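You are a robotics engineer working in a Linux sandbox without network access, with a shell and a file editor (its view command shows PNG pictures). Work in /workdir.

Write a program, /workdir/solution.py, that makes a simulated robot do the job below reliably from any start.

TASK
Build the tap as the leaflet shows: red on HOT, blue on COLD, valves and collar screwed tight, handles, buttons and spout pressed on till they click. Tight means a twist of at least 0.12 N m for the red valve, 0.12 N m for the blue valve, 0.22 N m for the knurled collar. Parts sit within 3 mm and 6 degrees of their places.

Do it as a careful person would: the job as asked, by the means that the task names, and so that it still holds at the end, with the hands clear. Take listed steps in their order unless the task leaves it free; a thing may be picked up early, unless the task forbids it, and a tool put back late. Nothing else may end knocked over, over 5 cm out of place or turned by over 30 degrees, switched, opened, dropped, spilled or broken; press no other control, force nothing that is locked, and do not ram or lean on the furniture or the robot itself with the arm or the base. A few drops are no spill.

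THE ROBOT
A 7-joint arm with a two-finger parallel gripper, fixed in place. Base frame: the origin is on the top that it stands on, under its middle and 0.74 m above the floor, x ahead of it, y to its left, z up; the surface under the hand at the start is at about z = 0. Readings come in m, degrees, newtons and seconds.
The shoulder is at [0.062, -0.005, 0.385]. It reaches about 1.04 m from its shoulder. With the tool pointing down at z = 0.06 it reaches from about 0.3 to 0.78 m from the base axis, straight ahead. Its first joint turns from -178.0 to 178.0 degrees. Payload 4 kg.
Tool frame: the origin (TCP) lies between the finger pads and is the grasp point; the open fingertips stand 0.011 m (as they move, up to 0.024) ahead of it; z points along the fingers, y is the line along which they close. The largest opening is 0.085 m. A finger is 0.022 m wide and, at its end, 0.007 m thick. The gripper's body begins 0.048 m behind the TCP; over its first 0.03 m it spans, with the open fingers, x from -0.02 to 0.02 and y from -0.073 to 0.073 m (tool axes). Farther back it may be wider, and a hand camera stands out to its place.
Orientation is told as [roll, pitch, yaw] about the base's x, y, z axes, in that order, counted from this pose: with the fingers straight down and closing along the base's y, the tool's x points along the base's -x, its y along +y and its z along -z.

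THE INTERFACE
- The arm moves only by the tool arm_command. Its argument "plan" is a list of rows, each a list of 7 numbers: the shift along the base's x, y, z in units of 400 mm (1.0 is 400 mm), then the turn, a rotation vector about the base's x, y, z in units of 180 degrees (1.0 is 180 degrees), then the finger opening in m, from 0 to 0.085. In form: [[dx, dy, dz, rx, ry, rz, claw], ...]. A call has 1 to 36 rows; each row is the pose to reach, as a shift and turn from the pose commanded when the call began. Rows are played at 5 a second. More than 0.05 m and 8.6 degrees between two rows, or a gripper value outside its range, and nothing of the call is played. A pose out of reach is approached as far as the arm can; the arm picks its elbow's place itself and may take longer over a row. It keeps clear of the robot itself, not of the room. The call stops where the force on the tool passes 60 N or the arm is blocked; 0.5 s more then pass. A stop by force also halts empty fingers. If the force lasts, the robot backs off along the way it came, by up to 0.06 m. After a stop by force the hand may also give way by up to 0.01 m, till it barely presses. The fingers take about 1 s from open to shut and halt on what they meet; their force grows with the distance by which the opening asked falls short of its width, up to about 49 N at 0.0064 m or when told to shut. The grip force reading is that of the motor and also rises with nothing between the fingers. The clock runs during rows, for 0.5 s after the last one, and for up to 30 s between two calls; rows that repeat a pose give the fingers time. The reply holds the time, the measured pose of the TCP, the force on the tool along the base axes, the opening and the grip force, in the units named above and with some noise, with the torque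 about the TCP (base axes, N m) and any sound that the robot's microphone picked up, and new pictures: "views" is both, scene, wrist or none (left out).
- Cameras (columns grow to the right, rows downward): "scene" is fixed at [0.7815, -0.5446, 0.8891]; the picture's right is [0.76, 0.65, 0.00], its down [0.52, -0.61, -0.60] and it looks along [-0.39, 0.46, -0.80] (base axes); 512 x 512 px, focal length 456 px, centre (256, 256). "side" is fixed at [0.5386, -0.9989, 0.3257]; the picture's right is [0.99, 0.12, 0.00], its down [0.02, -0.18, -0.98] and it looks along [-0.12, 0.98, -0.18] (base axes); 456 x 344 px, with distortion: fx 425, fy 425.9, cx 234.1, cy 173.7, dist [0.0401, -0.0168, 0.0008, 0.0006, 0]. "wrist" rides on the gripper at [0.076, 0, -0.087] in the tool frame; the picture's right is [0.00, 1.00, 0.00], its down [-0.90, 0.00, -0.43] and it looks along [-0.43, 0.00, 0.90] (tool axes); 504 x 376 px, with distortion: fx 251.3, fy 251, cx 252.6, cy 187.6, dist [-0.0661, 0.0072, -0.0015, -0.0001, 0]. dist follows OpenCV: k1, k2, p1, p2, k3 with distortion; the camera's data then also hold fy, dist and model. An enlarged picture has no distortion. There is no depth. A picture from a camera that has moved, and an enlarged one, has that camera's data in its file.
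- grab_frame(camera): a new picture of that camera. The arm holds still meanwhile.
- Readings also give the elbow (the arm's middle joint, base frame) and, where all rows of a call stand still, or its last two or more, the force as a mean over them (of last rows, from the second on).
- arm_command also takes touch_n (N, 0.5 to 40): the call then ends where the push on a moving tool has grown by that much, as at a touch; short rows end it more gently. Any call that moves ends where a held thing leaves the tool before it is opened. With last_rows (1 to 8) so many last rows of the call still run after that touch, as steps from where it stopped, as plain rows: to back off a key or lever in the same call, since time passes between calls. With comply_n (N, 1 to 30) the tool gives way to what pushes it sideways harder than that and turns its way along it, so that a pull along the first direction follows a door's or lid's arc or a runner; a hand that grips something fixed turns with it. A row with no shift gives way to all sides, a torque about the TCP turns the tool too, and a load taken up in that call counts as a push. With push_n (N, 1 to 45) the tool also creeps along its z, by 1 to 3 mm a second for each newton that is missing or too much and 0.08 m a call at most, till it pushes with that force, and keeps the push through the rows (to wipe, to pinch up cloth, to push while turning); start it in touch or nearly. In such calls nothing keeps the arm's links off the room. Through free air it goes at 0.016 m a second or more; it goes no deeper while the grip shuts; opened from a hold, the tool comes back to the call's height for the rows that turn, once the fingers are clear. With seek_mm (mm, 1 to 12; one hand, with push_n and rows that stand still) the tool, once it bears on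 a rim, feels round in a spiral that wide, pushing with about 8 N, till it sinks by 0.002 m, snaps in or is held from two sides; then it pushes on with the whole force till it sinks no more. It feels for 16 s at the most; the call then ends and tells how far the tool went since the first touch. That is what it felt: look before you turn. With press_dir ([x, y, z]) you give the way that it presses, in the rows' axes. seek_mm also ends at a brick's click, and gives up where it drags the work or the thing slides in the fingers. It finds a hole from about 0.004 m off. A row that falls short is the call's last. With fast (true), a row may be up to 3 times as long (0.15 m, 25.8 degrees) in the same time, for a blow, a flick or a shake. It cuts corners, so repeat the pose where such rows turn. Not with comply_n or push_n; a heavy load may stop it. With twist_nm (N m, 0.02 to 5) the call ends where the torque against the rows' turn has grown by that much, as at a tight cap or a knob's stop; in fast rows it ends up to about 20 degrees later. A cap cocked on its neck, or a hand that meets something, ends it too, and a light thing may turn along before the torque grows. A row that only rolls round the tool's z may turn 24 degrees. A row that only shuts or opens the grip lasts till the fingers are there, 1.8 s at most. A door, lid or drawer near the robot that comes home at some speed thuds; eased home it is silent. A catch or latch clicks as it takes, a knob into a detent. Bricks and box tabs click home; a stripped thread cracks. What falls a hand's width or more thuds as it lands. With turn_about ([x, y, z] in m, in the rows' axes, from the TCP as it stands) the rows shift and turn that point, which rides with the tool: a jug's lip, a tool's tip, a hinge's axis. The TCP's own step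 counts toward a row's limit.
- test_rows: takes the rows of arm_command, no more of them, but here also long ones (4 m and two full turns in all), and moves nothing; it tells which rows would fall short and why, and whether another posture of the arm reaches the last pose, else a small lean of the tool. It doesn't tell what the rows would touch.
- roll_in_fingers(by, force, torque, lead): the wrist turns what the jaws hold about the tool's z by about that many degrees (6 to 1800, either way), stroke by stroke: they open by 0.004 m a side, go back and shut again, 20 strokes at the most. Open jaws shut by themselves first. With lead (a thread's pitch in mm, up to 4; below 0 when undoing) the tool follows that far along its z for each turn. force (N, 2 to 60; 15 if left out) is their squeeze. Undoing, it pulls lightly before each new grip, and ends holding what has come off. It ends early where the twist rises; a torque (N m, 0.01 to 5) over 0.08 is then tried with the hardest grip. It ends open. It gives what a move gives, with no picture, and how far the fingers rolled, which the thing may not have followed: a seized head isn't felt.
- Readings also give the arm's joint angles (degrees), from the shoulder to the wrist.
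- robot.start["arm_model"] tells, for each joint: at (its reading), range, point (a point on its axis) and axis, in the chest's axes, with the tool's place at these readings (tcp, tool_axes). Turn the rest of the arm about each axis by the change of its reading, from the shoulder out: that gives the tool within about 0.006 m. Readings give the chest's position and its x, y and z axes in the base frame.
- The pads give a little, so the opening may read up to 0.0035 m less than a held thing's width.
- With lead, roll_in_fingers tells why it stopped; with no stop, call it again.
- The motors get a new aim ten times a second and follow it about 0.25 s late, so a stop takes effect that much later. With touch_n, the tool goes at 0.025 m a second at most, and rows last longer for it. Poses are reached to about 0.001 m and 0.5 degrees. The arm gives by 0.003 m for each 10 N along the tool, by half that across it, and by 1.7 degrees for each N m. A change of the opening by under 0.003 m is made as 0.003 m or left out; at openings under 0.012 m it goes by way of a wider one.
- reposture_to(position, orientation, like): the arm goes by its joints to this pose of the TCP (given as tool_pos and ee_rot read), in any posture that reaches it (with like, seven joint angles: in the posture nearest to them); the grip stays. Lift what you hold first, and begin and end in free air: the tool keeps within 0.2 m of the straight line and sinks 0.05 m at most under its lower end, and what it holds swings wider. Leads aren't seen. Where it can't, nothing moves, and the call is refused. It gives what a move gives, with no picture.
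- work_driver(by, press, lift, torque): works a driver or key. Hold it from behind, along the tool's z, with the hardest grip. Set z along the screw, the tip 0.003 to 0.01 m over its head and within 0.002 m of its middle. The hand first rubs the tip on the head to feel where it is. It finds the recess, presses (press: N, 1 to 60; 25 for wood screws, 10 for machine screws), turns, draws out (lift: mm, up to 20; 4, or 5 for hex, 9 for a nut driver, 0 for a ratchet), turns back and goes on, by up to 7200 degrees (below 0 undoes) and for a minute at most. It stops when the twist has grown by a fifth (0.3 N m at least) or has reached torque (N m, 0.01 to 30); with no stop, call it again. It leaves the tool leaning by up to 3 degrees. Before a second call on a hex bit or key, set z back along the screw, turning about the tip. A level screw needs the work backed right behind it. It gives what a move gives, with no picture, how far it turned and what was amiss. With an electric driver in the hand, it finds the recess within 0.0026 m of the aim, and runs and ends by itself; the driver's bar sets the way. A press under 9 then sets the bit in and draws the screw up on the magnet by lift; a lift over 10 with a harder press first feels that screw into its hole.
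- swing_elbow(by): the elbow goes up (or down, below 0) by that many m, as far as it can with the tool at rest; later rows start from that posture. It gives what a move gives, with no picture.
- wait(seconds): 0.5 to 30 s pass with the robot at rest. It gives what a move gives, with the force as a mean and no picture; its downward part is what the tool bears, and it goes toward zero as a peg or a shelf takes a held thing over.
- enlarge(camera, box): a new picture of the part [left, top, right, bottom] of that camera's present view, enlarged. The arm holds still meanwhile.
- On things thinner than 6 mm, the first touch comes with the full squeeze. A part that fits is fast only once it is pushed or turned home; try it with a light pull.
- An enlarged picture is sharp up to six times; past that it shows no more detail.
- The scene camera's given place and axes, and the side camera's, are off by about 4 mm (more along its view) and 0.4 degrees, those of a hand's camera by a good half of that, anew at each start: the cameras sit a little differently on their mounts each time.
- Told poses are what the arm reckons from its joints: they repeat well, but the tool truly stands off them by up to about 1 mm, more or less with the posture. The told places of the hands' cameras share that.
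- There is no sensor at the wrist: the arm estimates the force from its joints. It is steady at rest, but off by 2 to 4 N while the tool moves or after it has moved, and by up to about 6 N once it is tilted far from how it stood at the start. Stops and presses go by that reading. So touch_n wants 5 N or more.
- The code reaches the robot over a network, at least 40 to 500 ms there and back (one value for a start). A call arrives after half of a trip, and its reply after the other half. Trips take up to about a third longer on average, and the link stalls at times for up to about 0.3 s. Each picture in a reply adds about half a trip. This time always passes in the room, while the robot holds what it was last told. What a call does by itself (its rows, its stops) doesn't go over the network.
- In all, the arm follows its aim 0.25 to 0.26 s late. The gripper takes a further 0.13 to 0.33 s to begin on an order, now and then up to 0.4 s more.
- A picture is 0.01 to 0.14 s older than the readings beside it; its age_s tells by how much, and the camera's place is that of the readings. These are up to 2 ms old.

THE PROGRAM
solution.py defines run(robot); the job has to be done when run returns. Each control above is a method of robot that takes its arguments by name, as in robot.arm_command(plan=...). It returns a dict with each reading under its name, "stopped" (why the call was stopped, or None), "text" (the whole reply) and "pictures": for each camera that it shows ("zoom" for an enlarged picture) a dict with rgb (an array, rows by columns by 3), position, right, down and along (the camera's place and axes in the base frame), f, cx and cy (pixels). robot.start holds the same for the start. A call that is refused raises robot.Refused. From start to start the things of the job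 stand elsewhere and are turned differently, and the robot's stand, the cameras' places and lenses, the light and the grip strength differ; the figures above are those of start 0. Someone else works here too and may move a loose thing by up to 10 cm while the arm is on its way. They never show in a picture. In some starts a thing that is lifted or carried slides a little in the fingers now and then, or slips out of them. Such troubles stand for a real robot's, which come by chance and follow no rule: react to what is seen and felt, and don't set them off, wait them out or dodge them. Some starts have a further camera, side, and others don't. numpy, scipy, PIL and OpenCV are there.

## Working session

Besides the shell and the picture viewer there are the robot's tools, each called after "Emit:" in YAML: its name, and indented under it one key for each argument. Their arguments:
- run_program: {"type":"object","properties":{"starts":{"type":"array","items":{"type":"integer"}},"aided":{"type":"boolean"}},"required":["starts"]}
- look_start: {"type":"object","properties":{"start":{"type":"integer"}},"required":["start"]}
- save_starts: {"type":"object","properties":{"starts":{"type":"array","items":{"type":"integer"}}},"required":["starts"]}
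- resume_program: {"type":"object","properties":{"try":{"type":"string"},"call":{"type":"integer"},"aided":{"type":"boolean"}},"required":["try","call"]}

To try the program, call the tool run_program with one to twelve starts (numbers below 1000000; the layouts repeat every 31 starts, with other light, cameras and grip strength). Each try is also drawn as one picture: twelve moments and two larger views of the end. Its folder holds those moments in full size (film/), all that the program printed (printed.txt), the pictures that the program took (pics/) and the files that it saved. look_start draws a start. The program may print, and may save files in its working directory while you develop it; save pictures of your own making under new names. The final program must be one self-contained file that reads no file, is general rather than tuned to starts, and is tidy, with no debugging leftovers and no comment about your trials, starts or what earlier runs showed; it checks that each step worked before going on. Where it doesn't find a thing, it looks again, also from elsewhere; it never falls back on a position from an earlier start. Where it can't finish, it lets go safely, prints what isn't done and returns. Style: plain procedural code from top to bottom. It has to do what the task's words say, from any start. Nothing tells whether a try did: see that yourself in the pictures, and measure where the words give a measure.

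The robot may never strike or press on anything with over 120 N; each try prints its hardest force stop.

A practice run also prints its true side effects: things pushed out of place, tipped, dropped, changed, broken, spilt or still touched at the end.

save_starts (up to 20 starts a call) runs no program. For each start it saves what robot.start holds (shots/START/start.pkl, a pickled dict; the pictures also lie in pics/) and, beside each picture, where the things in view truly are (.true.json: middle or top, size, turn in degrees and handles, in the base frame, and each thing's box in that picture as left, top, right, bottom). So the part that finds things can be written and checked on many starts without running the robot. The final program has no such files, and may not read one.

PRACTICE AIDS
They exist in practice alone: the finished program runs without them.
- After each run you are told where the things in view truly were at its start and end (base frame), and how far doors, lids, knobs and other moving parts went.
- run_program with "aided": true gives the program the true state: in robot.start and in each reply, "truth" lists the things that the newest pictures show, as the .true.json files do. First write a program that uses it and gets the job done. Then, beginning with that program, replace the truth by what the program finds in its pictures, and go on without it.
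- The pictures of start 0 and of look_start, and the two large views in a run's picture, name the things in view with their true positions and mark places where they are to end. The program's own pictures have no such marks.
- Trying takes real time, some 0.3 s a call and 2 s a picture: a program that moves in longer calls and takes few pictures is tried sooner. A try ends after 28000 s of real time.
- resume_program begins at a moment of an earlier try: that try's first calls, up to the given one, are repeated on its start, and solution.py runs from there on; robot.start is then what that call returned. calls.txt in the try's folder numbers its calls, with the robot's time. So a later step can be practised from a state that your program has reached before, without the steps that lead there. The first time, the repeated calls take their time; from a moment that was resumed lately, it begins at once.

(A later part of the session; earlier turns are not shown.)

```bash
cd /workdir && ls && wc -l src/*.py && cat src/*.py > solution.py && python -c "import ast;ast.parse(open('solution.py').read())" && awk 'length>120{print FILENAME": "FNR": "length}' src/*.py && cat dev/mk.sh
```

```text
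__pycache__
dev
old
pics
runs
shots
solution.py
src
start0
  221 src/a_geo.py
  286 src/b_see.py
  108 src/c_things.py
  385 src/d_arm.py
  278 src/e_look.py
  210 src/f_plan.py
  339 src/g_job.py
   43 src/h_run.py
 1870 total
src/a_geo.py: 186: 122
src/a_geo.py: 215: 122
src/b_see.py: 216: 121
src/c_things.py: 36: 123
src/c_things.py: 37: 127
src/c_things.py: 61: 129
src/c_things.py: 87: 124
src/d_arm.py: 13: 121
src/d_arm.py: 17: 126
src/e_look.py: 71: 124
src/e_look.py: 271: 128
src/f_plan.py: 20: 121
src/f_plan.py: 154: 122
src/g_job.py: 83: 121
src/g_job.py: 120: 126
src/g_job.py: 121: 127
#!/bin/bash
cd /workdir; cat src/*.py dev/hooks.py "$@" > solution.py; python -m py_compile solution.py && wc -l solution.py
```

```bash
cd /workdir && cat src/a_geo.py src/b_see.py
```

```text
"""Assemble the kitchen tap as its leaflet shows.

Shapes are given in mm; everything else is in m and degrees. A pose is a 4 x 4 matrix.
The tap's frame has its origin on the table under the middle column, x towards COLD and
y away from the labels. A part's frame has z along its axis, from the end that goes in first.
"""
import itertools
import math
import re
from types import SimpleNamespace

import cv2
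import numpy as np
from scipy.spatial import KDTree
from scipy.spatial.transform import Rotation

MM = 0.001
X, Y, Z = np.eye(3)


# ---------------------------------------------------------------- poses

def shift(*vector):
    pose = np.eye(4)
    pose[:3, 3] = np.ravel(vector)
    return pose


def turn(axis, degrees):
    pose = np.eye(4)
    pose[:3, :3] = cv2.Rodrigues(np.asarray(axis, float) * math.radians(degrees))[0]
    return pose


def turn_about(point, axis, degrees):
    return shift(point) @ turn(axis, degrees) @ shift(-point)


def inverse(pose):
    return np.linalg.inv(pose)


def carry(pose, points):
    return np.asarray(points) @ pose[:3, :3].T + pose[:3, 3]


def norm(vectors):
    return np.linalg.norm(vectors, axis=-1)


def unit(vectors):
    return vectors / (norm(vectors)[..., None] + 1e-15)


def angle_between(a, b):
    return math.degrees(math.acos(np.clip(unit(a) @ unit(b), -1, 1)))


def turn_between(start, end):
    """Rotation vector, in degrees about the base axes, from one pose to another."""
    return Rotation.from_matrix(end[:3, :3] @ start[:3, :3].T).as_rotvec(degrees=True)


def heading(vector):
    return math.degrees(math.atan2(vector[1], vector[0]))


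def wrapped(degrees, period=360):
    return (degrees + period / 2) % period - period / 2


def ramp(values, low, high):
    return np.clip((values - low) / (high - low), 0, 1)


# ---------------------------------------------------------------- shapes

BRASS, RED, BLUE, WHITE, WOOD, PAPER, BACKGROUND, PLAIN = range(8)


def skin(rings, paints):
    """Mesh of quadrilaterals over a stack of closed rings, with one paint for each band."""
    a = np.asarray(rings) * MM
    b = np.roll(a, -1, axis=1)
    faces = np.stack([a[:-1], b[:-1], b[1:], a[1:]], axis=2)
    normals = unit(np.cross(b[1:] - a[:-1], a[1:] - b[:-1]))
    paint = np.repeat(np.array(paints)[:, None], a.shape[1], axis=1)
    edges = np.concatenate([np.stack([a[1:-1], b[1:-1]], 2), np.stack([a[:-1], a[1:]], 2)])
    sides = np.concatenate([np.stack([normals[:-1], normals[1:]], 2),
                            np.stack([normals, np.roll(normals, 1, axis=1)], 2)])
    sharp = (sides[:, :, 0] * sides[:, :, 1]).sum(-1) < 0.82
    sharp[:len(a) - 2] |= paint[:-1] != paint[1:]
    return {'faces': faces.reshape(-1, 4, 3), 'normals': normals.reshape(-1, 3), 'paint': paint.ravel(),
            'edges': edges.reshape(-1, 2, 3), 'sides': sides.reshape(-1, 2, 3), 'sharp': sharp.ravel()}


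def circle(facets):
    angles = np.linspace(0, 2 * math.pi, facets, endpoint=False)
    return np.c_[np.cos(angles), np.sin(angles), 0 * angles]


def turned(profile, facets):
    """Solid of revolution; a profile point is (radius, height, paint from there on)."""
    return skin([circle(facets) * r + Z * z for r, z, _ in profile], [p[2] for p in profile[:-1]])


def block(x, y, z, paint):
    corners = np.array([[x[0], y[0], 0], [x[1], y[0], 0], [x[1], y[1], 0], [x[0], y[1], 0]], float)
    middle = corners * 0 + corners.mean(0)
    return skin([middle + Z * z[0], corners + Z * z[0], corners + Z * z[1], middle + Z * z[1]], [paint] * 3)


def placed(mesh, pose):
    return dict(mesh, faces=carry(pose, mesh['faces']), edges=carry(pose, mesh['edges']),
                normals=mesh['normals'] @ pose[:3, :3].T, sides=mesh['sides'] @ pose[:3, :3].T)


def joined(*meshes):
    return {key: np.concatenate([mesh[key] for mesh in meshes]) for key in meshes[0]}


def surface_points(mesh, spacing):
    points = []
    for a, b, c, d in mesh['faces']:
        s = np.linspace(0, 1, 2 + int(max(norm(b - a), norm(c - d)) / spacing))[:, None, None]
        t = np.linspace(0, 1, 2 + int(max(norm(d - a), norm(c - b)) / spacing))[None, :, None]
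        points.append(((a + (b - a) * s) * (1 - t) + (d + (c - d) * s) * t).reshape(-1, 3))
    points = np.concatenate(points)
    return points[np.sort(np.unique(np.round(points / (0.7 * spacing)), axis=0, return_index=True)[1])]


def painted(paint, *points):
    return [(r, z, paint) for r, z in points]


def valve_mesh(colour, facets, corner=30):
    """The cameras see the hexagon's corners 30 degrees from where the fingers and the table meet them."""
    barrel = painted(colour, (0, 0), (8, 0), (9.4, 1.5)) + painted(BRASS, (9.4, 6), (9.4, 20))
    hexagon = painted(BRASS, (0, 20), (13.85, 20), (13.85, 30), (0, 30))
    stem = painted(colour, (9.4, 30), (9.4, 32.5)) + painted(BRASS, (3.9, 32.5), (3.9, 54.9), (2.6, 56), (0, 56))
    return joined(turned(barrel, facets), placed(turned(hexagon, 6), turn(Z, corner)), turned(stem, facets))


def shroud_mesh(_, facets):
    outside = painted(BRASS, (4.9, 16), (15, 16), (15, 0), (18.5, 0), (18.5, 13.8), (17.5, 14.5), (17.5, 19.2),
                      (17.1, 20))
    return turned(outside + painted(PLAIN, (4.9, 20), (4.9, 16)), facets)


def handle_mesh(colour, facets):
    hub = (painted(PLAIN, (0, 12), (4.3, 12)) + painted(colour, (4.3, 0), (11, 0))
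           + painted(BRASS, (11, 5.6), (11, 21.1), (10.55, 22), (6.9, 22), (6.3, 20.5), (6.3, 15), (0, 15)))
    arm = painted(BRASS, (4.15, 10.3)) + painted(colour, (4.15, 19.1), (5.85, 22.25), (5.85, 26), (2.85, 29), (0, 29))
    arms = [placed(turned(arm, facets // 2), turn(Z, yaw) @ shift(0, 0, 14 * MM) @ turn(Y, 90))
            for yaw in range(0, 360, 90)]
    return joined(turned(hub, facets), *arms)


def button_mesh(colour, facets):
    peg = painted(PLAIN, (0, 0), (4.8, 0), (5.7, 1))
    return turned(peg + painted(colour, (5.7, 5.4), (9.46, 5.4), (9.46, 13.4), (7, 16), (0, 16)), facets)


def liner_mesh(_, facets):
    outside = painted(WHITE, (10.8, 0), (12.9, 0), (12.9, 22.6), (16, 22.6), (16, 31.2), (12.1, 31.2))
    return turned(outside + painted(PLAIN, (10.8, 30.15), (10.8, 0)), facets)


def collar_mesh(_, facets):
    outside = painted(BRASS, (11, 21), (17.5, 21), (17.5, 0), (21.4, 0), (21.4, 23.6), (20.8, 24.2), (12.2, 24.2))
    return turned(outside + painted(PLAIN, (11, 22.9), (11, 21)), facets)


def spout_line(length):
    """Pose on the spout's centre line, so many mm from its foot; the nozzle is towards -y."""
    bent = np.clip(length - 94, 0, 50 * math.pi)
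    return (shift(0, -50 * MM, min(length, 94) * MM) @ turn(X, math.degrees(bent / 50))
            @ shift(0, 50 * MM, max(length - 94 - bent, 0) * MM))


def spout_mesh(_, facets):
    rings = [(10.4, 6.5, PLAIN), (10.4, 8.1, BRASS), (10.4, 13.5, PLAIN), (10.4, 15.1, BRASS)]
    tube = [(10.4, s) for s in (*range(26, 90, 12), *np.linspace(94, 94 + 50 * math.pi, facets), 257)]
    profile = (painted(BRASS, (0, 0), (8.9, 0), (10.4, 1.5)) + rings
               + painted(BRASS, *tube, (11.7, 257), (11.7, 270.8), (0, 270.8)))
    return skin([carry(spout_line(s), circle(facets) * r * MM) / MM for r, s, _ in profile], [p[2] for p in profile[:-1]])


def column_mesh(x, facets):
    side = [(26, 20), (26, 24), (18.45, 29), (18.45, 68.8), (18, 70), (11.25, 70), (10.05, 68.7), (10.05, 50)]
    middle = [(20, 20), (20, 69.3), (19.4, 70), (17.1, 70), (17.1, 80.8), (16.3, 82), (14.2, 82), (13, 81), (13, 50)]
    return placed(turned(painted(BRASS, (0, 20), *(side if x else middle), (0, 50)), facets), shift(x * MM, 0, 0))


def body_mesh(facets):
    pipes = [placed(turned(painted(BRASS, (9, 18), (9, 73)), facets), shift(0, 0, 35 * MM) @ turn(Y, side))
             for side in (-90, 90)]
    return joined(*pipes, *[column_mesh(x, facets) for x in (-90, 0, 90)])


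def labels_mesh():
    labels = [(block(x, (-45, -31), (20, 20.2), colour), block(x, (-50.2, -50), (5, 15), colour))
              for x, colour in (((-112, -68), RED), ((68, 112), BLUE))]
    return joined(*itertools.chain(*labels))


def wood_mesh(length, width, height):
    """A wooden block with the two tabs that bolt it to the table."""
    tabs = [block(sorted([side * length / 2, side * (length / 2 + 21)]), (-11, 11), (0, 4), PLAIN) for side in (-1, 1)]
    return joined(block((-length / 2, length / 2), (-width / 2, width / 2), (0, height), WOOD), *tabs)


def leaflet_mesh():
    """A leaning sheet, ruled into panels, on a flat foot."""
    panels = [block((x, x + 81), (-0.5, 0), z, PAPER) for x in np.arange(-202.5, 200, 81) for z in ((9, 141), (141, 273))]
    sheet = joined(block((-210, 210), (0, 2), (0, 304), PAPER), *panels)
    return joined(placed(sheet, shift(0, -96 * MM, 0) @ turn(X, -30)), block((-210, 210), (-90, 96), (0, 2), PLAIN))


def middle_of(mesh):
    return (mesh['faces'].min((0, 1)) + mesh['faces'].max((0, 1))) / 2


# ---------------------------------------------------------------- pictures

def camera_pose(picture):
    pose = shift(picture['position'])
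    axes = np.array([picture['right'], picture['down'], picture['along']], float).T
    pose[:3, :3] = Rotation.from_matrix(axes).as_matrix()
    return pose


def pixels(view, points):
    local = carry(inverse(view.pose), points)
    return view.f * local[..., :2] / np.maximum(local[..., 2:], 1e-3) + view.centre


def rays(view, uv):
    return np.c_[(uv - view.centre) / view.f, np.ones(len(uv))]


def on_level(view, uv, height):
    way = rays(view, uv) @ view.pose[:3, :3].T
    return view.pose[:3, 3] + way * (height - view.pose[2, 3]) / np.minimum(way[:, 2:], -1e-3)


def in_picture(view, uv, border=0):
    return ((uv >= border) & (uv < np.array(view.rgb.shape[1::-1]) - border)).all(-1)


def gradient_tensor(rgb):
    smooth = cv2.GaussianBlur(rgb.astype(np.float32), (0, 0), 0.9)
    gx, gy = cv2.Sobel(smooth, -1, 1, 0) / 8, cv2.Sobel(smooth, -1, 0, 1) / 8
    return np.dstack([(gx * gx - gy * gy).sum(2), 2 * (gx * gy).sum(2)])


def cast(view, mesh, uv):
    """Depth and paint of the mesh's nearest face at each pixel."""
    local = placed(mesh, inverse(view.pose))
    reach = (local['normals'] * local['faces'][:, 0]).sum(1)
    corners = view.f * local['faces'][..., :2] / np.maximum(local['faces'][..., 2:], 1e-3) + view.centre
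    keep = (reach < 0) & (corners.max(1) >= uv.min(0)).all(1) & (corners.min(1) <= uv.max(0)).all(1)
    corners, span = corners[keep], np.roll(corners[keep], -1, axis=1) - corners[keep]
    lines = np.stack([span[..., 1], -span[..., 0],
                      span[..., 0] * corners[..., 1] - span[..., 1] * corners[..., 0]], 0).transpose(2, 0, 1)
    inside = (np.c_[uv, np.ones(len(uv))] @ lines >= -1e-6).all(0)
    slope = rays(view, uv) @ local['normals'][keep].T
    depth = np.c_[np.where(inside, reach[keep] / np.minimum(slope, -1e-9), np.inf), np.full(len(uv), 1e3)]
    return depth.min(1), np.append(local['paint'][keep], BACKGROUND)[depth.argmin(1)]


def contour(view, mesh, spacing, cover=None):
    """Points on the edges of a mesh that the camera can see, and their normals in the picture."""
    edges = mesh['edges']
    facing = np.einsum('eij,ej->ei', mesh['sides'], view.pose[:3, 3] - edges.mean(1)) > 0
    edges = edges[np.where(mesh['sharp'], facing.any(1), facing[:, 0] != facing[:, 1])]
    ends = pixels(view, edges)
    run = np.append(0, np.cumsum(np.minimum(norm(ends[:, 1] - ends[:, 0]), 1000)))
    along = np.interp(np.arange(spacing / 2, run[-1], spacing), run, np.arange(len(run)))
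    index = along.astype(int)
    points = edges[index, 0] + (edges[index, 1] - edges[index, 0]) * (along - index)[:, None]
    normals = unit(ends[index, 1] - ends[index, 0])[:, ::-1] * [1, -1]
    uv = pixels(view, points)
    seen = in_picture(view, uv, 3)
    if seen.any():
        depth = cast(view, joined(mesh, cover) if cover else mesh, uv[seen])[0]
        seen[seen] = carry(inverse(view.pose), points[seen])[:, 2] < depth + 0.4 * MM
    return points[seen], normals[seen]


def edge_offsets(view, uv, normals, width):
    """For each contour point, how far along its normal the picture has an edge, and how surely."""
    steps = np.arange(-int(2.5 * width) - 2, int(2.5 * width) + 3)
    at = (uv[:, None] + normals[:, None] * steps[:, None] - 0.5).astype(np.float32)
    tensor = cv2.remap(view.tensor, at, None, cv2.INTER_LINEAR)
    nx, ny = normals[:, :1], normals[:, 1:]
    aligned = tensor[..., 0] * (nx * nx - ny * ny) + tensor[..., 1] * 2 * nx * ny
    strength = np.sqrt(np.maximum(aligned, 0))
    before, here, after = strength[:, :-2], strength[:, 1:-1], strength[:, 2:]
    peak = (here > before) & (here >= after) & (aligned > 0.7 * norm(tensor))[:, 1:-1]
    offsets = steps[1:-1] + np.clip(0.5 * (before - after) / np.minimum(before + after - 2 * here, -1e-6), -1, 1)
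    weights = peak * ramp(here, view.grain, 3 * view.grain) * np.exp(-0.5 * (offsets / width) ** 2)
    return (weights * offsets).sum(1) / (weights.sum(1) + 1e-9), weights.max(1)


def fit(views, mesh, pose, play, start=2 * MM, axes=np.eye(4), others=(), sway=(0, 0, 0, 0, 0, 0)):
    """Move a mesh till its edges lie on those in the pictures.

    play is how far it may be off: three shifts and three turns, along the given axes. sway is the same
    for the camera on its mount. Returns the pose and the share of the contour that was found.
    """
    scale = np.array([*play, *sway]) * np.tile(np.repeat([1, math.pi / 180], 3), 2)
    middle = middle_of(mesh)
    covers = [joined(view.arm, *others) for view in views]
    moved = np.zeros(12)
    for blur in np.geomspace(start, 0.15 * MM, 6):
        outlines = [contour(view, placed(mesh, pose), 4, cover) for view, cover in zip(views, covers)]
        outlines = [(view, carry(inverse(pose), points), normals)
                    for view, (points, normals) in zip(views, outlines) if len(points) > 10]
        if not outlines:
            return pose, 0.0
        for _ in range(4):
            pivot = carry(pose, middle)
            matrix, target, found = np.eye(12), -moved, []
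            for view, points, normals in outlines:
                points = carry(pose, points)
                uv, local = pixels(view, points), carry(inverse(view.pose), points)
                width = max(blur * view.f / local[:, 2].mean(), 1.0)
                offsets, weights = edge_offsets(view, uv, normals, width)
                seen = np.c_[normals * view.f, -((uv - view.centre) * normals).sum(1)] / local[:, 2:]
                push = seen @ view.pose[:3, :3].T
                rows = np.c_[push @ axes[:3, :3], np.cross(points - pivot, push) @ axes[:3, :3],
                             -seen, -np.cross(local, seen)] * scale / width
                matrix = matrix + 0.1 * (rows.T * weights) @ rows
                target = target + 0.1 * (rows.T * weights) @ offsets / width
                found.append(weights)
            step = np.linalg.solve(matrix, target)
            moved = moved + step
            slide, spin, camera_slide, camera_spin = (step * scale).reshape(4, 3)
            pose = shift(axes[:3, :3] @ slide) @ turn_about(pivot, axes[:3, :3] @ spin, 180 / math.pi) @ pose
            for view in views:
                view.pose = view.pose @ shift(camera_slide) @ turn(camera_spin, 180 / math.pi)
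    return pose, float(np.concatenate(found).mean())


def new_view(picture, pose, grey, arm):
    tensor = gradient_tensor(picture['rgb'])
    grain = max(1.5, 2.5 * math.sqrt(np.percentile(norm(tensor), 30)))
    return SimpleNamespace(rgb=picture['rgb'], pose=pose, f=picture['f'], tensor=tensor, grain=grain, grey=grey,
                           centre=np.array([picture['cx'], picture['cy']], float), arm=arm, layers={},
                           clear=np.ones(tensor.shape[:2], np.float32))


def common_colour(rgb):
    return np.median(np.log(rgb[rgb.max(2) > 70] + 12.0), axis=0)


def hide(view, mesh, border, spared=()):
    """Mark what a mesh covers in the picture, and so many pixels round it, as telling nothing."""
    local = placed(mesh, inverse(view.pose))
    front = ((local['normals'] * local['faces'][:, 0]).sum(1) < 0) & (local['faces'][..., 2] > 0.01).all(1)
    covered = np.zeros(view.clear.shape, np.uint8)
    for corners in np.round(8 * pixels(view, mesh['faces'][front & ~np.isin(mesh['paint'], spared)]) - 4):
        cv2.fillConvexPoly(covered, corners.astype(np.int32), 1, shift=3)
    view.clear[cv2.dilate(covered, None, iterations=border) > 0] = 0


def evidence(rgb, grey, pixel_size):
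    """Layers from -1 to 1: for each paint how far a pixel speaks for it, then the direction of edges."""
    r, g, b = np.moveaxis(np.log(rgb.astype(np.float32) + 12) - grey, 2, 0)
    lit = ramp(np.maximum(r, b), -1.6, -1.2)
    red, blue = lit * ramp(r - 1.25 * g + 0.25 * b, 0.2, 0.4), lit * ramp(b - r, 0.25, 0.55)
    warm = lit * ramp(r - b, 0.08, 0.24) * ramp(r - g, -0.03, 0.03) * (1 - red)
    gold = warm * ramp(g - b, 0.25, 0.5)
    surround = np.log(cv2.medianBlur(rgb[..., 1], min(int(0.04 / pixel_size), 60) * 2 + 1) + 12.0) - grey[1]
    white = ramp(g - surround, 0.04, 0.22) * (1 - ramp(r - b, 0.12, 0.24))
    tensor = gradient_tensor(rgb)
    strength = np.sqrt(norm(tensor))
    edges = tensor * (ramp(strength, 2, 10) / (strength ** 2 + 1e-6))[..., None]
    printed = ramp(cv2.blur(ramp(strength, 3, 8), (7, 7)), 0.2, 0.6) * (1 - gold)
    paints = [warm + gold, 2 * red, 2 * blue, 2 * white, 2 * warm - gold, 2 * printed,
              np.maximum(2 - warm - gold - 2 * red - 2 * blue, 0), 1 + 0 * g]
    return np.dstack([np.dstack(paints) - 1, edges]).astype(np.float32)


def layers_at(view, point, step):
    """The picture's evidence at about one pixel for each step at that point, and its scale."""
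    pixel_size = norm(point - view.pose[:3, 3]) / view.f
    scale = min(1.0, 2 ** (round(2 * math.log2(pixel_size / step)) / 2))
    if scale not in view.layers:
        small = cv2.resize(view.rgb, None, fx=scale, fy=scale, interpolation=cv2.INTER_AREA)
        view.layers[scale] = evidence(small, view.grey, pixel_size / scale)
    clear = cv2.resize(view.clear, None, fx=scale, fy=scale, interpolation=cv2.INTER_AREA)
    return np.pad(view.layers[scale] * clear[..., None], ((1, 1), (1, 1), (0, 0))), scale


def paint_samples(view, mesh, count, cover=None):
    """Points spread over what the camera sees of a mesh and just round it, with their paints."""
    corners = pixels(view, mesh['faces'].reshape(-1, 3))
    low, high = corners.min(0), corners.max(0)
    spacing = math.sqrt((high - low).prod() / count)
    grid = np.stack(np.meshgrid(*[np.arange(a - 1.5 * spacing, b + 2 * spacing, spacing)
                                  for a, b in zip(low, high)]), axis=-1)
    uv = grid.reshape(-1, 2)
    shaded = (mesh['paint'] == WHITE) & (mesh['normals'][:, 2] < 0.6)
    depth, paints = cast(view, dict(mesh, paint=np.where(shaded, PLAIN, mesh['paint'])), uv)
    on = paints != BACKGROUND
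    keep = cv2.dilate(on.reshape(grid.shape[:2]).astype(np.uint8), None, iterations=2).ravel() > 0
    depth[~on] = depth[on].max(initial=0.01)
    if cover:
        keep &= cast(view, cover, uv)[0] > depth
    keep &= paints != PLAIN
    return carry(view.pose, rays(view, uv) * depth[:, None])[keep], paints[keep]


def grid(step, reach, rise=0):
    """Shifts in steps, so far each way over the table and so far up and down."""
    flat, upright = [np.arange(-int(far / step), int(far / step) + 1) * step for far in (reach, rise)]
    return np.stack(np.meshgrid(flat, flat, upright), axis=-1).reshape(-1, 3)


def agreement(view, layers, scale, mesh, slides):
    """For each shift of a mesh, how well its paints and edges agree with a picture's evidence."""
    rim, normals = contour(view, mesh, 2 / scale)
    if len(rim) < 8:
        return np.zeros(len(slides))
    spots, paints = paint_samples(view, mesh, 130)
    lens = np.array([[view.f * scale, 0, view.centre[0] * scale + 1], [0, view.f * scale, view.centre[1] * scale + 1],
                     [0, 0, 1]]) @ view.pose[:3, :3].T
    points = np.concatenate([spots, rim]) - view.pose[:3, 3]
    u, v, w = (lens @ points.T).astype(np.float32)[..., None] + (lens @ slides.T).astype(np.float32)[:, None]
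    cells = (np.clip(v / w, 0, len(layers) - 1).astype(int) * layers.shape[1]
             + np.clip(u / w, 0, layers.shape[1] - 1).astype(int)) * layers.shape[2]
    weights = 1 / np.bincount(paints)[paints] / len(set(paints))
    colour = weights @ layers.take(cells[:len(spots)] + paints[:, None])
    nx, ny = normals.T
    edges = (nx * nx - ny * ny) @ layers.take(cells[len(spots):] + 8) + 2 * nx * ny @ layers.take(cells[len(spots):] + 9)
    return 0.3 * colour + 0.7 * edges / len(rim)


def best_first(matches):
    return sorted(matches, key=lambda match: -match[0])


def search(views, mesh, poses, step, slides):
    """Give each pose the shift that suits the pictures best. Returns their scores and poses, the best first."""
    sheets = [(view, *layers_at(view, carry(poses[0], middle_of(mesh)), step)) for view in views]
    matches = []
    for pose in poses:
        scores = np.mean([agreement(*sheet, placed(mesh, pose), slides) for sheet in sheets], axis=0)
        matches.append((scores.max(), shift(slides[scores.argmax()]) @ pose))
    return best_first(matches)


def best_match(views, thing, poses, step, reach):
    return search(views, thing.rough, poses, step, grid(step, reach))[0]


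def blobs(view, paint, height, step, spacing, within):
    """Places at that height, the strongest first, where the picture shows a paint."""
    layers, scale = layers_at(view, on_level(view, np.array([view.rgb.shape[1::-1]]) / 2, height)[0], step)
    strength = cv2.GaussianBlur(np.maximum(layers[..., paint], 0), (0, 0), 1.5)
    rows, columns = np.nonzero(strength > 0.1)
    points = on_level(view, (np.c_[columns, rows] - 0.5) / scale, height)[np.argsort(-strength[rows, columns])]
    points, places = points[within(points)], []
    while len(points):
        places.append(points[0])
        points = points[norm(points - points[0]) > spacing]
    return places


def colour_match(view, mesh, others=()):
    """From 0 to 1, how well the least fitting of a mesh's paints shows in the picture."""
    layers, scale = layers_at(view, middle_of(mesh), MM)
    spots, paints = paint_samples(view, mesh, 500, joined(view.arm, *others))
    uv = pixels(view, spots)
    seen = in_picture(view, uv, 1) & (paints != BACKGROUND)
    columns, rows = (uv[seen] * scale + 1).astype(int).T
    values, paints = layers[rows, columns, paints[seen]], paints[seen]
    return min([(1 + values[paints == p].mean()) / 2 for p in set(paints) if (paints == p).sum() > 5], default=0)


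def letter_turn(view, button, paint):
    """By how many degrees a button must be turned about its axis for x to be its letter's right, and how surely."""
    x, y = np.meshgrid(*[np.arange(-5.5, 5.55, 0.1)] * 2)
    if paint == RED:
        ink = (abs(x) < 3.3) & (abs(y) < 4) & ((abs(x) > 1.6) | (abs(y) < 0.7))
    else:
        ink = (abs(np.hypot(x, y) - 2.9) < 0.75) & ((x < 0) | (abs(y) > 1.2))
    letter = cv2.GaussianBlur(ink.astype(np.float32), (0, 0), 2)[8:-8, 8:-8]
    face, green = np.dstack([x, y, 16 + 0 * x]) * MM, view.rgb[..., 1].astype(np.float32)
    scores = []
    for degrees in range(-180, 180):
        uv = pixels(view, carry(button @ turn(Z, degrees), face)) - 0.5
        patch = cv2.remap(green, uv.astype(np.float32), None, cv2.INTER_LINEAR)
        scores.append(cv2.matchTemplate(patch, letter, cv2.TM_CCOEFF_NORMED).max())
    return int(np.argmax(scores)) - 180, max(scores)


def ink_share(view, labels):
    """How much of the labels' places shows their colours."""
    layers, scale = layers_at(view, middle_of(labels), 0.5 * MM)
    spots, paints = paint_samples(view, labels, 6000)
    uv = pixels(view, spots)
    seen = in_picture(view, uv, 1) & (paints != BACKGROUND)
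    columns, rows = (uv[seen] * scale + 1).astype(int).T
    return np.maximum(layers[rows, columns, paints[seen]], 0).sum() / max(seen.sum(), 1)
```

```bash
cd /workdir && cat src/c_things.py src/d_arm.py
```

```text
# ---------------------------------------------------------------- things

ROUND = range(0, 360, 15)


def resting(mesh, tilt, yaw):
    """Pose of a mesh that is tipped by that much and rests with its middle over the origin."""
    pose = turn(Z, yaw) @ tilt @ shift(-middle_of(mesh))
    return shift(0, 0, -carry(pose, mesh['faces'])[..., 2].min()) @ pose


def new_thing(name, mesh, rough, paint, step, reach, rests):
    """step and reach tell how finely and how far round a patch of its paint a thing is looked for."""
    return SimpleNamespace(name=name, kind=name, mesh=mesh, rough=rough, paint=paint, step=step * MM, reach=reach * MM,
                           rests=rests, tumbles=[], points=surface_points(rough, min(step, 6) * MM), pose=None,
                           size=norm(np.ptp(mesh['faces'], axis=(0, 1))), last_seen=None, done=False)


def new_fixtures():
    board, rack, holder = wood_mesh(280, 100, 20), wood_mesh(120, 40, 16), wood_mesh(50, 50, 32)
    sheet, half_round = leaflet_mesh(), [turn(Z, yaw) for yaw in range(0, 180, 12)]
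    return (new_thing('tap', joined(body_mesh(32), board), joined(body_mesh(10), board), BRASS, 7, 70, half_round),
            new_thing('leaflet', sheet, sheet, PAPER, 8, 110, [turn(Z, yaw) for yaw in range(-32, 33, 4)]),
            new_thing('rack', rack, rack, WOOD, 5, 50, half_round),
            new_thing('holder', holder, holder, WOOD, 4, 30, half_round))


def waist(centre, width, depth, turns, across=X, cost=0, span=(0, 0)):
    """Places to grip, repeated round a part's axis.

    depth is how far the pads reach below the centre; span tells from where to where along the axis they can bear.
    """
    bearing = centre + Z * np.linspace(*span, 6)[:, None]
    return [SimpleNamespace(centre=carry(pose, centre) * MM, bearing=carry(pose, bearing) * MM, across=carry(pose, across),
                            width=width * MM, depth=depth * MM, cost=cost) for pose in (turn(Z, degrees) for degrees in turns)]


def ends(length, depth):
    """Places to grip a part that lies on its side from end to end."""
    return waist((0, 0, length / 2), length, depth, [0], Z, 1) + waist((0, 0, length / 2), length, depth, [0], -Z, 1)


def waists_of(kind):
    if kind == 'valve':
        return (waist((0, 0, 33), 27.7, 10, range(0, 360, 60), span=(-13, -3)) + ends(56, 5.5)
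                + waist((0, 0, 33), 24, 10, range(30, 360, 60), span=(-13, -3))
                + waist((0, 0, 45), 7.8, 9, range(0, 360, 30), cost=3, span=(-10, 10))
                + waist((0, 0, 7), 18.8, 9, range(0, 360, 30), cost=3, span=(-5, 10)))
    if kind == 'handle':
        return (waist((0, 0, 14), 58, 9, range(0, 360, 90)) + waist((0, 24, 14), 11.7, 8, range(0, 360, 90))
                + waist((0, 24, 14), 11.7, 8, range(0, 360, 90), -X))
    if kind == 'spout':
        along = [place for pose in map(spout_line, (40, 120, 150, 180, 210, 240)) for way in (1, -1)
                 for place in waist(pose[:3, 3] / MM, 22, 8, [0], way * pose[:3, 1], 4)]
        return (waist((0, -3, 106), 21, 15, [0]) + waist((0, -3, 106), 21, 15, [0], -X, 1)
                + waist((0, -4.8, 115), 21, 12, [0], X, 1) + waist((0, -4.8, 115), 21, 12, [0], -X, 2)
                + waist((0, 0, 75), 21, 8, ROUND, cost=3, span=(-10, 10)) + along)
    height, width, depth, span, length = {'shroud': (10, 37, 7, (-10, 4), 20), 'button': (10, 19, 4.5, (-4.5, 3.5), 16),
                                          'liner': (27, 32, 4.5, (-4, 4), 31.2), 'collar': (17, 42.8, 7.5, (-17, 6), 24.2)}[kind]
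    deeper = {'button': waist((0, 0, 10), 19, 8, ROUND, cost=0.5, span=span),
              'liner': waist((0, 0, 10), 25.8, 8, ROUND, span=(-10, 8))}.get(kind, [])
    return waist((0, 0, height), width, depth, ROUND, span=span) + deeper + ends(length, 4.5 if kind == 'button' else 7)


def new_part(kind, paint, x):
    """landing is the height at which a part comes to rest on the tap, home that at which it is fast."""
    make, step, reach, period, tilts, landing, home = {
        'valve': (valve_mesh, 3, 33, 60, [(X, 90), (X, 0)], 55, 50),
        'shroud': (shroud_mesh, 2.5, 20, 15, [(X, 0), (X, 90), (X, 180)], 70, 70),
        'handle': (handle_mesh, 3, 33, 90, [(X, 0), (X, 180), (X, 27), (X, 153)], 94.8, 93),
        'button': (button_mesh, 2, 12, 15, [(X, 0), (X, 90), (X, 50), (X, 180)], 112, 110),
        'liner': (liner_mesh, 2.5, 20, 15, [(X, 0), (X, 82), (X, 180)], 79, 60),
        'collar': (collar_mesh, 2.5, 25, 15, [(X, 0), (X, 90), (X, 180)], 75.2, 70.5),
        'spout': (spout_mesh, 5, 90, 360, [(X, 3), (Y, 90), (Y, -90)], 57, 54)}[kind]
    mesh = make(paint, 32)
    solid = valve_mesh(paint, 32, 0) if kind == 'valve' else mesh
    rests = [[resting(solid, turn(axis, tilt), yaw) for yaw in range(0, 360 if tilt % 180 else period, 15)]
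             for axis, tilt in tilts]
    if kind == 'spout':
        rests[0] = [shift(0, 0, 4 * MM) @ rest for rest in rests[0]]
    name = {RED: 'red ', BLUE: 'blue '}.get(paint, '') + kind + {-90: ' on HOT', 0: '', 90: ' on COLD'}[x]
    part = new_thing(name, mesh, make(paint, 12), paint, step, reach, rests[0])
    part.kind, part.solid, part.period, part.tumbles = kind, solid, period, sum(rests[1:], [])
    part.x, part.landing, part.home = x * MM, landing * MM, home * MM
    part.spins = {'handle': (0, 90, 180, 270), 'button': (0, 180) if paint == RED else (0,), 'spout': (0,)}.get(kind, ROUND)
    part.waists = waists_of(kind)
    return part


def new_parts():
    """The parts in the order of the leaflet."""
    return [new_part(*part) for part in (
        ('valve', RED, -90), ('valve', BLUE, 90), ('shroud', BRASS, -90), ('shroud', BRASS, 90),
        ('handle', RED, -90), ('handle', BLUE, 90), ('button', RED, -90), ('button', BLUE, 90),
        ('liner', WHITE, 0), ('collar', BRASS, 0), ('spout', BRASS, 0))]


def attitudes(part):
    """Poses of a part with its middle at the origin, turned every way in steps of about 20 degrees."""
    return [turn(Z, yaw) @ turn(X, tilt) @ turn(Z, spin) @ shift(-middle_of(part.mesh)) for tilt in range(0, 181, 18)
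            for yaw in np.linspace(0, 360, max(round(18 * math.sin(math.radians(tilt))), 1), endpoint=False)
            for spin in np.linspace(0, part.period, round(part.period / 22), endpoint=False)]


def centre_of(thing, pose=None):
    return carry(thing.pose if pose is None else pose, middle_of(thing.mesh))


# ---------------------------------------------------------------- the arm

class Mishap(Exception):
    """A step did not go as it should."""


now = SimpleNamespace()

SHOULDER = np.array([0.06, 0, 0.3847])
UPPER_ARM, FOREARM, HAND = 0.4207, 0.3144, 0.3093
JOINT_LOW, JOINT_HIGH = np.array([(-165, 165), (-120, 120), (-1, 1), (12, 142), (-165, 165), (-110, 110), (-160, 160)]).T
MARGIN = 0.02
LEVERS = np.radians([0.9, 0.9, 0.6, 0.65, 0.35, 0.35, 0.13])
CORNERS = np.array(list(itertools.product((0, 1), repeat=3)))[:, None]
STAND = surface_points(joined(block((-105, 125), (-130, 227), (0, 102), PLAIN), block((5, 115), (-55, 55), (100, 450), PLAIN),
                              block((-90, -20), (140, 210), (100, 900), PLAIN)), 12 * MM)


def tool_pose(joints):
    a, b, c, d, e, f, g = joints
    upper = shift(SHOULDER) @ turn(Z, a) @ shift(0, -0.0117, 0) @ turn(Y, b) @ turn(Z, -c)
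    fore = upper @ shift(0, 0.0127, UPPER_ARM) @ turn(Y, d) @ turn(Z, -e)
    return fore @ shift(0, 0, FOREARM) @ turn(Y, f) @ turn(Z, 180 - g) @ shift(0, 0, HAND)


def postures(tool):
    """The sets of joint angles that reach a pose with the elbow straight up and with room to spare."""
    wrist = tool[:3, 3] - HAND * tool[:3, 2] - SHOULDER
    bend = math.acos(np.clip((wrist @ wrist - UPPER_ARM ** 2 - FOREARM ** 2) / (2 * UPPER_ARM * FOREARM), -1, 1))
    lean = (math.atan2(math.hypot(*wrist[:2]), wrist[2])
            - math.atan2(FOREARM * math.sin(bend), UPPER_ARM + FOREARM * math.cos(bend)))
    a, b, d = heading(wrist), math.degrees(lean), math.degrees(bend)
    rest = (turn(Z, a) @ turn(Y, b + d))[:3, :3].T @ tool[:3, :3]
    e, f, g = -heading(rest[:, 2]), math.degrees(math.acos(np.clip(rest[2, 2], -1, 1))), heading(rest[2])
    both = wrapped(np.array([[a, b, 0, d, e, f, g], [a, b, 0, d, e + 180, -f, g + 180]]))
    return list(both[((both > JOINT_LOW) & (both < JOINT_HIGH)).all(1)])


def joint_span(start, end):
    return np.abs(end - start).max()


def can_stay_in(joints, tool):
    """Whether a pose can be reached in a posture like this one."""
    return any(joint_span(joints, other) < 80 for other in postures(tool))


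def fingertip(opening):
    """How far the fingertips stand ahead of the grasp point."""
    return math.sqrt(0.0575 ** 2 - (opening / 2 - 0.0066) ** 2) - 0.0338


def arm_boxes(joints, opening):
    """Low and high corners of boxes in the tool's frame: fingers, gripper, camera, wrist, forearm and elbow."""
    w, t = opening / 2 / MM, fingertip(opening) / MM
    finger = [((-11, w, t - 38), (11, w + 7, t)), ((-11, w + 7, t - 38), (11, w + 14, t - 6)),
              ((-17, w, -48), (17, w + 34, t - 37)), ((-22, w + 6, -48), (22, 64 + w / 4, max(t - 59, -47)))]
    other = [((low[0], -high[1], low[2]), (high[0], -low[1], high[2])) for low, high in finger]
    body = [((-22, -64 - w / 4, -98), (22, 64 + w / 4, -47)), ((-60, -48, -170), (42, 48, -78)),
            ((35, -20, -126), (105, 20, -76)), ((30, -52, -170), (80, 52, -134)), ((-52, -52, -365), (52, 52, -170))]
    forearm = (turn(Y, joints[5]) @ turn(Z, 180 - joints[6]))[2, :3]
    links = [-Z * HAND / MM - forearm * along + [[-half], [half]] for along, half in ((100, 55), (200, 55), (314, 70))]
    return np.array(finger + other + body + links) * MM


def present_boxes(joints):
    """The arm's boxes, and after them those of the part that it holds."""
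    pieces = np.array_split(carry(now.hold, now.held.points), 1 + int(now.held.size / 0.04)) if now.held else []
    return np.array([*arm_boxes(joints, now.width), *[(piece.min(0), piece.max(0)) for piece in pieces]])


def known_things(*left_out):
    return [thing for thing in now.things
            if thing.pose is not None and thing is not now.held and all(thing is not other for other in left_out)]


def obstacles(*left_out):
    return np.concatenate([STAND] + [carry(thing.pose, thing.points) for thing in known_things(*left_out)])


def clearance(tool, boxes, points, enough):
    """Distance from boxes that ride on the tool to the nearest point, up to enough."""
    local = tool[:3, :3].T @ (points - tool[:3, 3]).T
    for group in (boxes[:8], boxes[8:13], boxes[13:]):
        low, high = group[:, 0, :, None], group[:, 1, :, None]
        near = local[:, ((local > low.min(0) - enough) & (local < high.max(0) + enough)).all(0)]
        outside = np.maximum(np.maximum(low - near, near - high), 0)
        enough = min(enough, math.sqrt((outside ** 2).sum(1).min(initial=1)))
    return enough


def headroom(tool, boxes):
    """Height of the boxes over the table; nothing, where they leave the space round the tap."""
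    corners = carry(tool, boxes[:, 0] + CORNERS * (boxes[:, 1] - boxes[:, 0]))
    if now.tap.pose is not None and (carry(inverse(now.tap.pose), corners)[..., :2] > (0.68, 0.46)).any():
        return 0
    return corners[..., 2].min()


def take_readings(reply):
    now.tool = shift(reply['tool_pos'])
    now.tool[:3, :3] = Rotation.from_euler('xyz', reply['ee_rot'], degrees=True).as_matrix() * [-1, 1, -1]
    now.joints, now.force = np.array(reply['joint angles']), np.array(reply['force'])
    now.width, now.stop = min(reply['gripper_width'], 0.085), reply['stopped']
    for sound in re.findall('snap|click|pop', str(reply.get('heard'))):
        now.clicked = sound != 'pop'


def miss(goal):
    """How far the fingers are from where they would be in that pose."""
    return norm(goal[:3, 3] - now.tool[:3, 3]) + 0.03 * math.radians(norm(turn_between(now.tool, goal)))


def command(control, aim=None, **arguments):
    """Call a control. Rows count from the pose last commanded, so that is kept track of as now.aim."""
    try:
        take_readings(getattr(now.robot, control)(**arguments))
    except now.robot.Refused as refusal:
        raise Mishap(f'{control} was refused: {refusal}')
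    if aim is None or now.stop or miss(aim) > 3 * MM:
        now.aim, now.aim_weight = now.tool, 0
    else:
        now.aim_weight = 8 if control == 'reposture_to' else now.aim_weight + 1
        now.aim = shift((now.tool[:3, 3] - aim[:3, 3]) / now.aim_weight) @ aim


def stand_still():
    command('arm_command', now.aim, plan=[[0, 0, 0, 0, 0, 0, now.opening]])


def push_down(force, **options):
    """Open fingers spread a little under the load, and are left so lest they drag what they bear on."""
    command('arm_command', plan=[[0, 0, 0, 0, 0, 0, now.opening]] * 12, push_n=force, press_dir=[0, 0, -1], **options)
    if now.opening:
        now.opening = now.width


def set_fingers(opening):
    if abs(opening - now.opening) > MM:
        now.opening = float(min(opening, 0.085))
        stand_still()


def move(goal, step=0.04, **options):
    """Move the hand along a straight line. It may be stopped by a touch that is asked for, but by nothing else."""
    slide, spin = goal[:3, 3] - now.aim[:3, 3], turn_between(now.aim, goal)
    count = min(36, 1 + int(max(norm(slide) / step, norm(spin) / 8)))
    shares = np.arange(1, count + 1)[:, None] / count
    plan = np.c_[shares * slide / 0.4, shares * spin / 180, 0 * shares + now.opening]
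    command('arm_command', goal, plan=plan.tolist(), **options)
    if now.stop and not options:
        raise Mishap(now.stop)


def lifted(pose, height):
    return shift(0, 0, height) @ pose


def settle(goal):
    for _ in range(3):
        move(goal)
        if miss(goal) < MM:
            return
    if miss(goal) > 3 * MM:
        raise Mishap('the hand does not get to its place')


def ease_off():
    """Raise the hand till it hardly presses."""
    for _ in range(3):
        if now.force[2] > 6:
            move(lifted(now.aim, (now.force[2] - 3) * 0.3 * MM))


def line_is_clear(start, end, joints, points):
    """Whether the hand can go straight without coming much nearer to anything than it is at the start."""
    boxes, slide, spin = present_boxes(joints), end[:3, 3] - start[:3, 3], turn_between(start, end)
    needed = clearance(start, boxes, points, 12 * MM) - 2 * MM
    for share in np.linspace(0, 1, 2 + int(norm(slide) / 0.01 + norm(spin) / 3))[1:]:
        tool = shift(share * slide) @ turn_about(start[:3, 3], spin, share) @ start
        if clearance(tool, boxes, points, 12 * MM) < needed or headroom(tool, boxes) <= 0:
            return False
    return True


def swing_top(start, end, points, margin):
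    """How high the hand gets in a swing between two postures; infinite if it comes that near to anything."""
    way, top = np.linspace(start, end, 2 + int(np.abs(end - start) @ LEVERS / (1.25 * margin))), 0
    for joints in [*way[::-4], *way]:
        tool, boxes = tool_pose(joints), present_boxes(joints)
        if headroom(tool, boxes) < 0.03 or clearance(tool, boxes, points, margin) < margin:
            return math.inf
        top = max(top, tool[2, 3])
    return top


def can_swing(start, end, points, margin):
    return swing_top(start, end, points, margin) < math.inf


def ways_out(tool, joints, points, margin=MARGIN):
    """Poses in the open, with their joint angles, to which the hand can back straight off; the nearest first."""
    if can_swing(joints, joints, points, margin):
        yield tool, joints
    slants = [unit(rise * Z + side) for rise in (1.5, 0.3) for side in circle(8)]
    for distance in (0.04, 0.08, 0.14, 0.2):
        for way in (Z, -tool[:3, 2], *slants):
            pose = shift(distance * way) @ tool
            nearest = min(postures(pose), key=lambda other: joint_span(joints, other), default=None)
            if (nearest is not None and can_swing(nearest, nearest, points, margin)
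                    and line_is_clear(tool, pose, joints, points)):
                yield pose, nearest
                break


def has_way_out(tool, joints, points):
    return any(ways_out(tool, joints, points))


def back_off():
    for pose, _ in ways_out(now.tool, now.joints, obstacles()):
        if miss(pose) > 0.06:
            return move(pose)


def spread_fingers(opening):
    """Set the empty fingers, at a distance from whatever they would meet."""
    if clearance(now.tool, arm_boxes(now.joints, opening), obstacles(), 3 * MM) < 3 * MM and opening > now.opening:
        back_off()
    set_fingers(opening)


def swing_at_once(joints, halvings=3):
    """Go to these joint angles in one call or, where the arm refuses that, by halves."""
    tool = tool_pose(joints)
    orientation = Rotation.from_matrix(tool[:3, :3] * [-1, 1, -1]).as_euler('xyz', degrees=True)
    try:
        command('reposture_to', tool, position=tool[:3, 3].tolist(), orientation=orientation.tolist(),
                like=joints.tolist())
    except Mishap:
        if not halvings:
            return move(tool)
        swing_at_once((now.joints + joints) / 2, halvings - 1)
        swing_at_once(joints, halvings - 1)
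    if now.stop:
        raise Mishap(now.stop)


def swing(end):
    """Go to these joint angles, all joints together, in stages that tip a held part only a little."""
    downs = [tool_pose(joints)[2, :3] for joints in np.linspace(now.joints, end, 12)]
    tipping = sum(angle_between(a, b) for a, b in zip(downs, downs[1:])) if now.held else 0
    stages = 1 + int(max(joint_span(now.joints[:6], end[:6]) / 60, tipping / 30))
    for joints in np.linspace(now.joints, end, stages + 1)[1:]:
        swing_at_once(joints)


def routes(first, last):
    """Ways between two postures, as lists of postures: direct, or by a posture near the middle."""
    yield [first, last]
    for b, d, e, f in itertools.product((0, -8, -16, -26, -40), (0, -20, 20), (0, -50, 50), (0, -30, 30)):
        bend = (first + last) / 2 * (1, 1, 0, 1, 1, 1, 1) + (0, b, 0, d, e, f, 0)
        if ((bend > JOINT_LOW) & (bend < JOINT_HIGH)).all():
            yield [first, bend, last]


def winding_route(first, last, points, margin):
    """A way between two postures, found by growing trees of clear swings from both till they meet."""
    def nearest(tree, joints):
        return min(tree, key=lambda branch: norm((branch[-1] - joints) * LEVERS))

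    low = np.maximum(np.minimum(first, last) - (25, 50, 0, 40, 70, 50, 40), JOINT_LOW)
    high = np.minimum(np.maximum(first, last) + (25, 10, 0, 20, 70, 50, 40), JOINT_HIGH)
    trees = [[first]], [[last]]
    for side in (0, 1) * 400:
        aim = now.dice.uniform(low, high) * (1, 1, 0, 1, 1, 1, 1)
        branch = nearest(trees[side], aim)
        tip = branch[-1] + (aim - branch[-1]) * now.dice.uniform(0.05, 0.6)
        if can_swing(branch[-1], tip, points, margin):
            trees[side].append(branch + [tip])
            other = nearest(trees[1 - side], tip)
            if can_swing(tip, other[-1], points, margin):
                route = branch + [tip] + other[::-1]
                return straightened(route[::-1] if side else route, points, margin)
    return None


def straightened(route, points, margin):
    for index in range(len(route) - 1, 0, -1):
        if index == 1 or can_swing(route[0], route[index], points, margin):
            return [route[0], *straightened(route[index:], points, margin)]
    return route


def best_route(goal, joints, points, reluctance, margin):
    """The pose to back off to and the postures to swing through on a short, low and clear way to a goal."""
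    def judge(option):
        top = max(swing_top(a, b, points, margin) for a, b in zip(option[1], option[1][1:]))
        return (10 if now.held else 1) * (top - max(now.tool[2, 3], goal[2, 3])), option

    def clear_ends(pose, posture):
        return [(other, angles, norm(other[:3, 3] - pose[:3, 3]))
                for other, angles in itertools.islice(ways_out(pose, posture, points, margin), 3)]

    pairs = list(itertools.product(clear_ends(now.tool, now.joints), clear_ends(goal, joints)))
    best = cheapest([(reluctance * out + 2 * back + norm(np.diff(route, axis=0) * LEVERS).sum() + 0.1 * len(route),
                      (pose, route)) for (pose, first, out), (_, last, back) in pairs
                     for route in routes(first, last)], judge, 0.1)[1]
    if best or not pairs:
        return best
    (pose, first, _), (_, last, _) = pairs[0]
    route = winding_route(first, last, points, margin)
    return route and (pose, route)


def travel(goal, joints):
    """Take the hand to a pose and posture by a way that is clear of everything known."""
    points = obstacles()
    if (miss(goal) < 0.1 and norm(turn_between(now.tool, goal)) < 20 and joint_span(now.joints, joints) < 70
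            and line_is_clear(now.tool, goal, joints, points)):
        return move(goal)
    for reluctance in (2, 100, 100):
        way = (best_route(goal, joints, points, reluctance, MARGIN)
               or best_route(goal, joints, points, reluctance, MARGIN / 2))
        if not way:
            break
        start, route = way
        if miss(start) < MM:
            for posture in route[1:]:
                swing(posture)
            return move(goal)
        move(start)
    command('swing_elbow', now.aim, by=0.2)
    raise Mishap('there is no clear way for the arm')


def cheapest(options, judge, slack=0.5):
    """Of (cost, option) pairs the best, as (cost, result); judge(option) gives a further cost and the result."""
    best, possible = (math.inf, None), 0
    for cost, option in sorted(options, key=lambda pair: pair[0]):
        if cost + slack >= best[0] or possible >= 16:
            break
        further, result = judge(option)
        possible += further < math.inf
        if cost + further < best[0]:
            best = (cost + further, result)
    return best


def awkwardness(tool, rise, start):
    """Cost of working with the hand between a pose and one so much higher, and the joint angles at the top.

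    After the same mishap has come again and again, chance has a say in the cost, so that other ways get tried.
    """
    best = (math.inf, None)
    for low, high in itertools.product(postures(tool), postures(lifted(tool, rise))):
        cost = (0.8 * (angle_between(tool[:3, 2], -Z) / 30) ** 2 + joint_span(start, high) / 120
                + (joint_span(low, high) / 40) ** 2 + 1 - ramp(min(abs(low[5]), abs(high[5])), 3, 18))
        best = min(best, (cost + now.repeats * now.dice.random(), high), key=lambda pair: pair[0])
    return best


def go_to_any(poses, costs, rise=0):
    """Travel to the handiest of some poses, or so much above it. Returns the one chosen."""
    points = obstacles()

    def judge(option):
        top = lifted(option[0], rise)
        boxes = present_boxes(option[1])
        gap = min(clearance(top, boxes, points, 0.02), headroom(top, boxes))
        return (0.02 - gap) * 100 if gap > 5 * MM and has_way_out(top, option[1], points) else math.inf, option

    rated = [(awkwardness(pose, rise, now.joints), pose) for pose in poses]
    choice = cheapest([(cost + more, (pose, joints)) for ((cost, joints), pose), more in zip(rated, costs)], judge)[1]
    if choice is None:
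        raise Mishap('the place is out of reach')
    travel(lifted(choice[0], rise), choice[1])
    return choice[0]


def hand_pose(point, side, tilt=0):
    """The tool at a point, with its camera towards that side; tilt lifts the camera."""
    return shift(point) @ turn(Z, side) @ turn(Y, -tilt) @ turn(X, 180)
```

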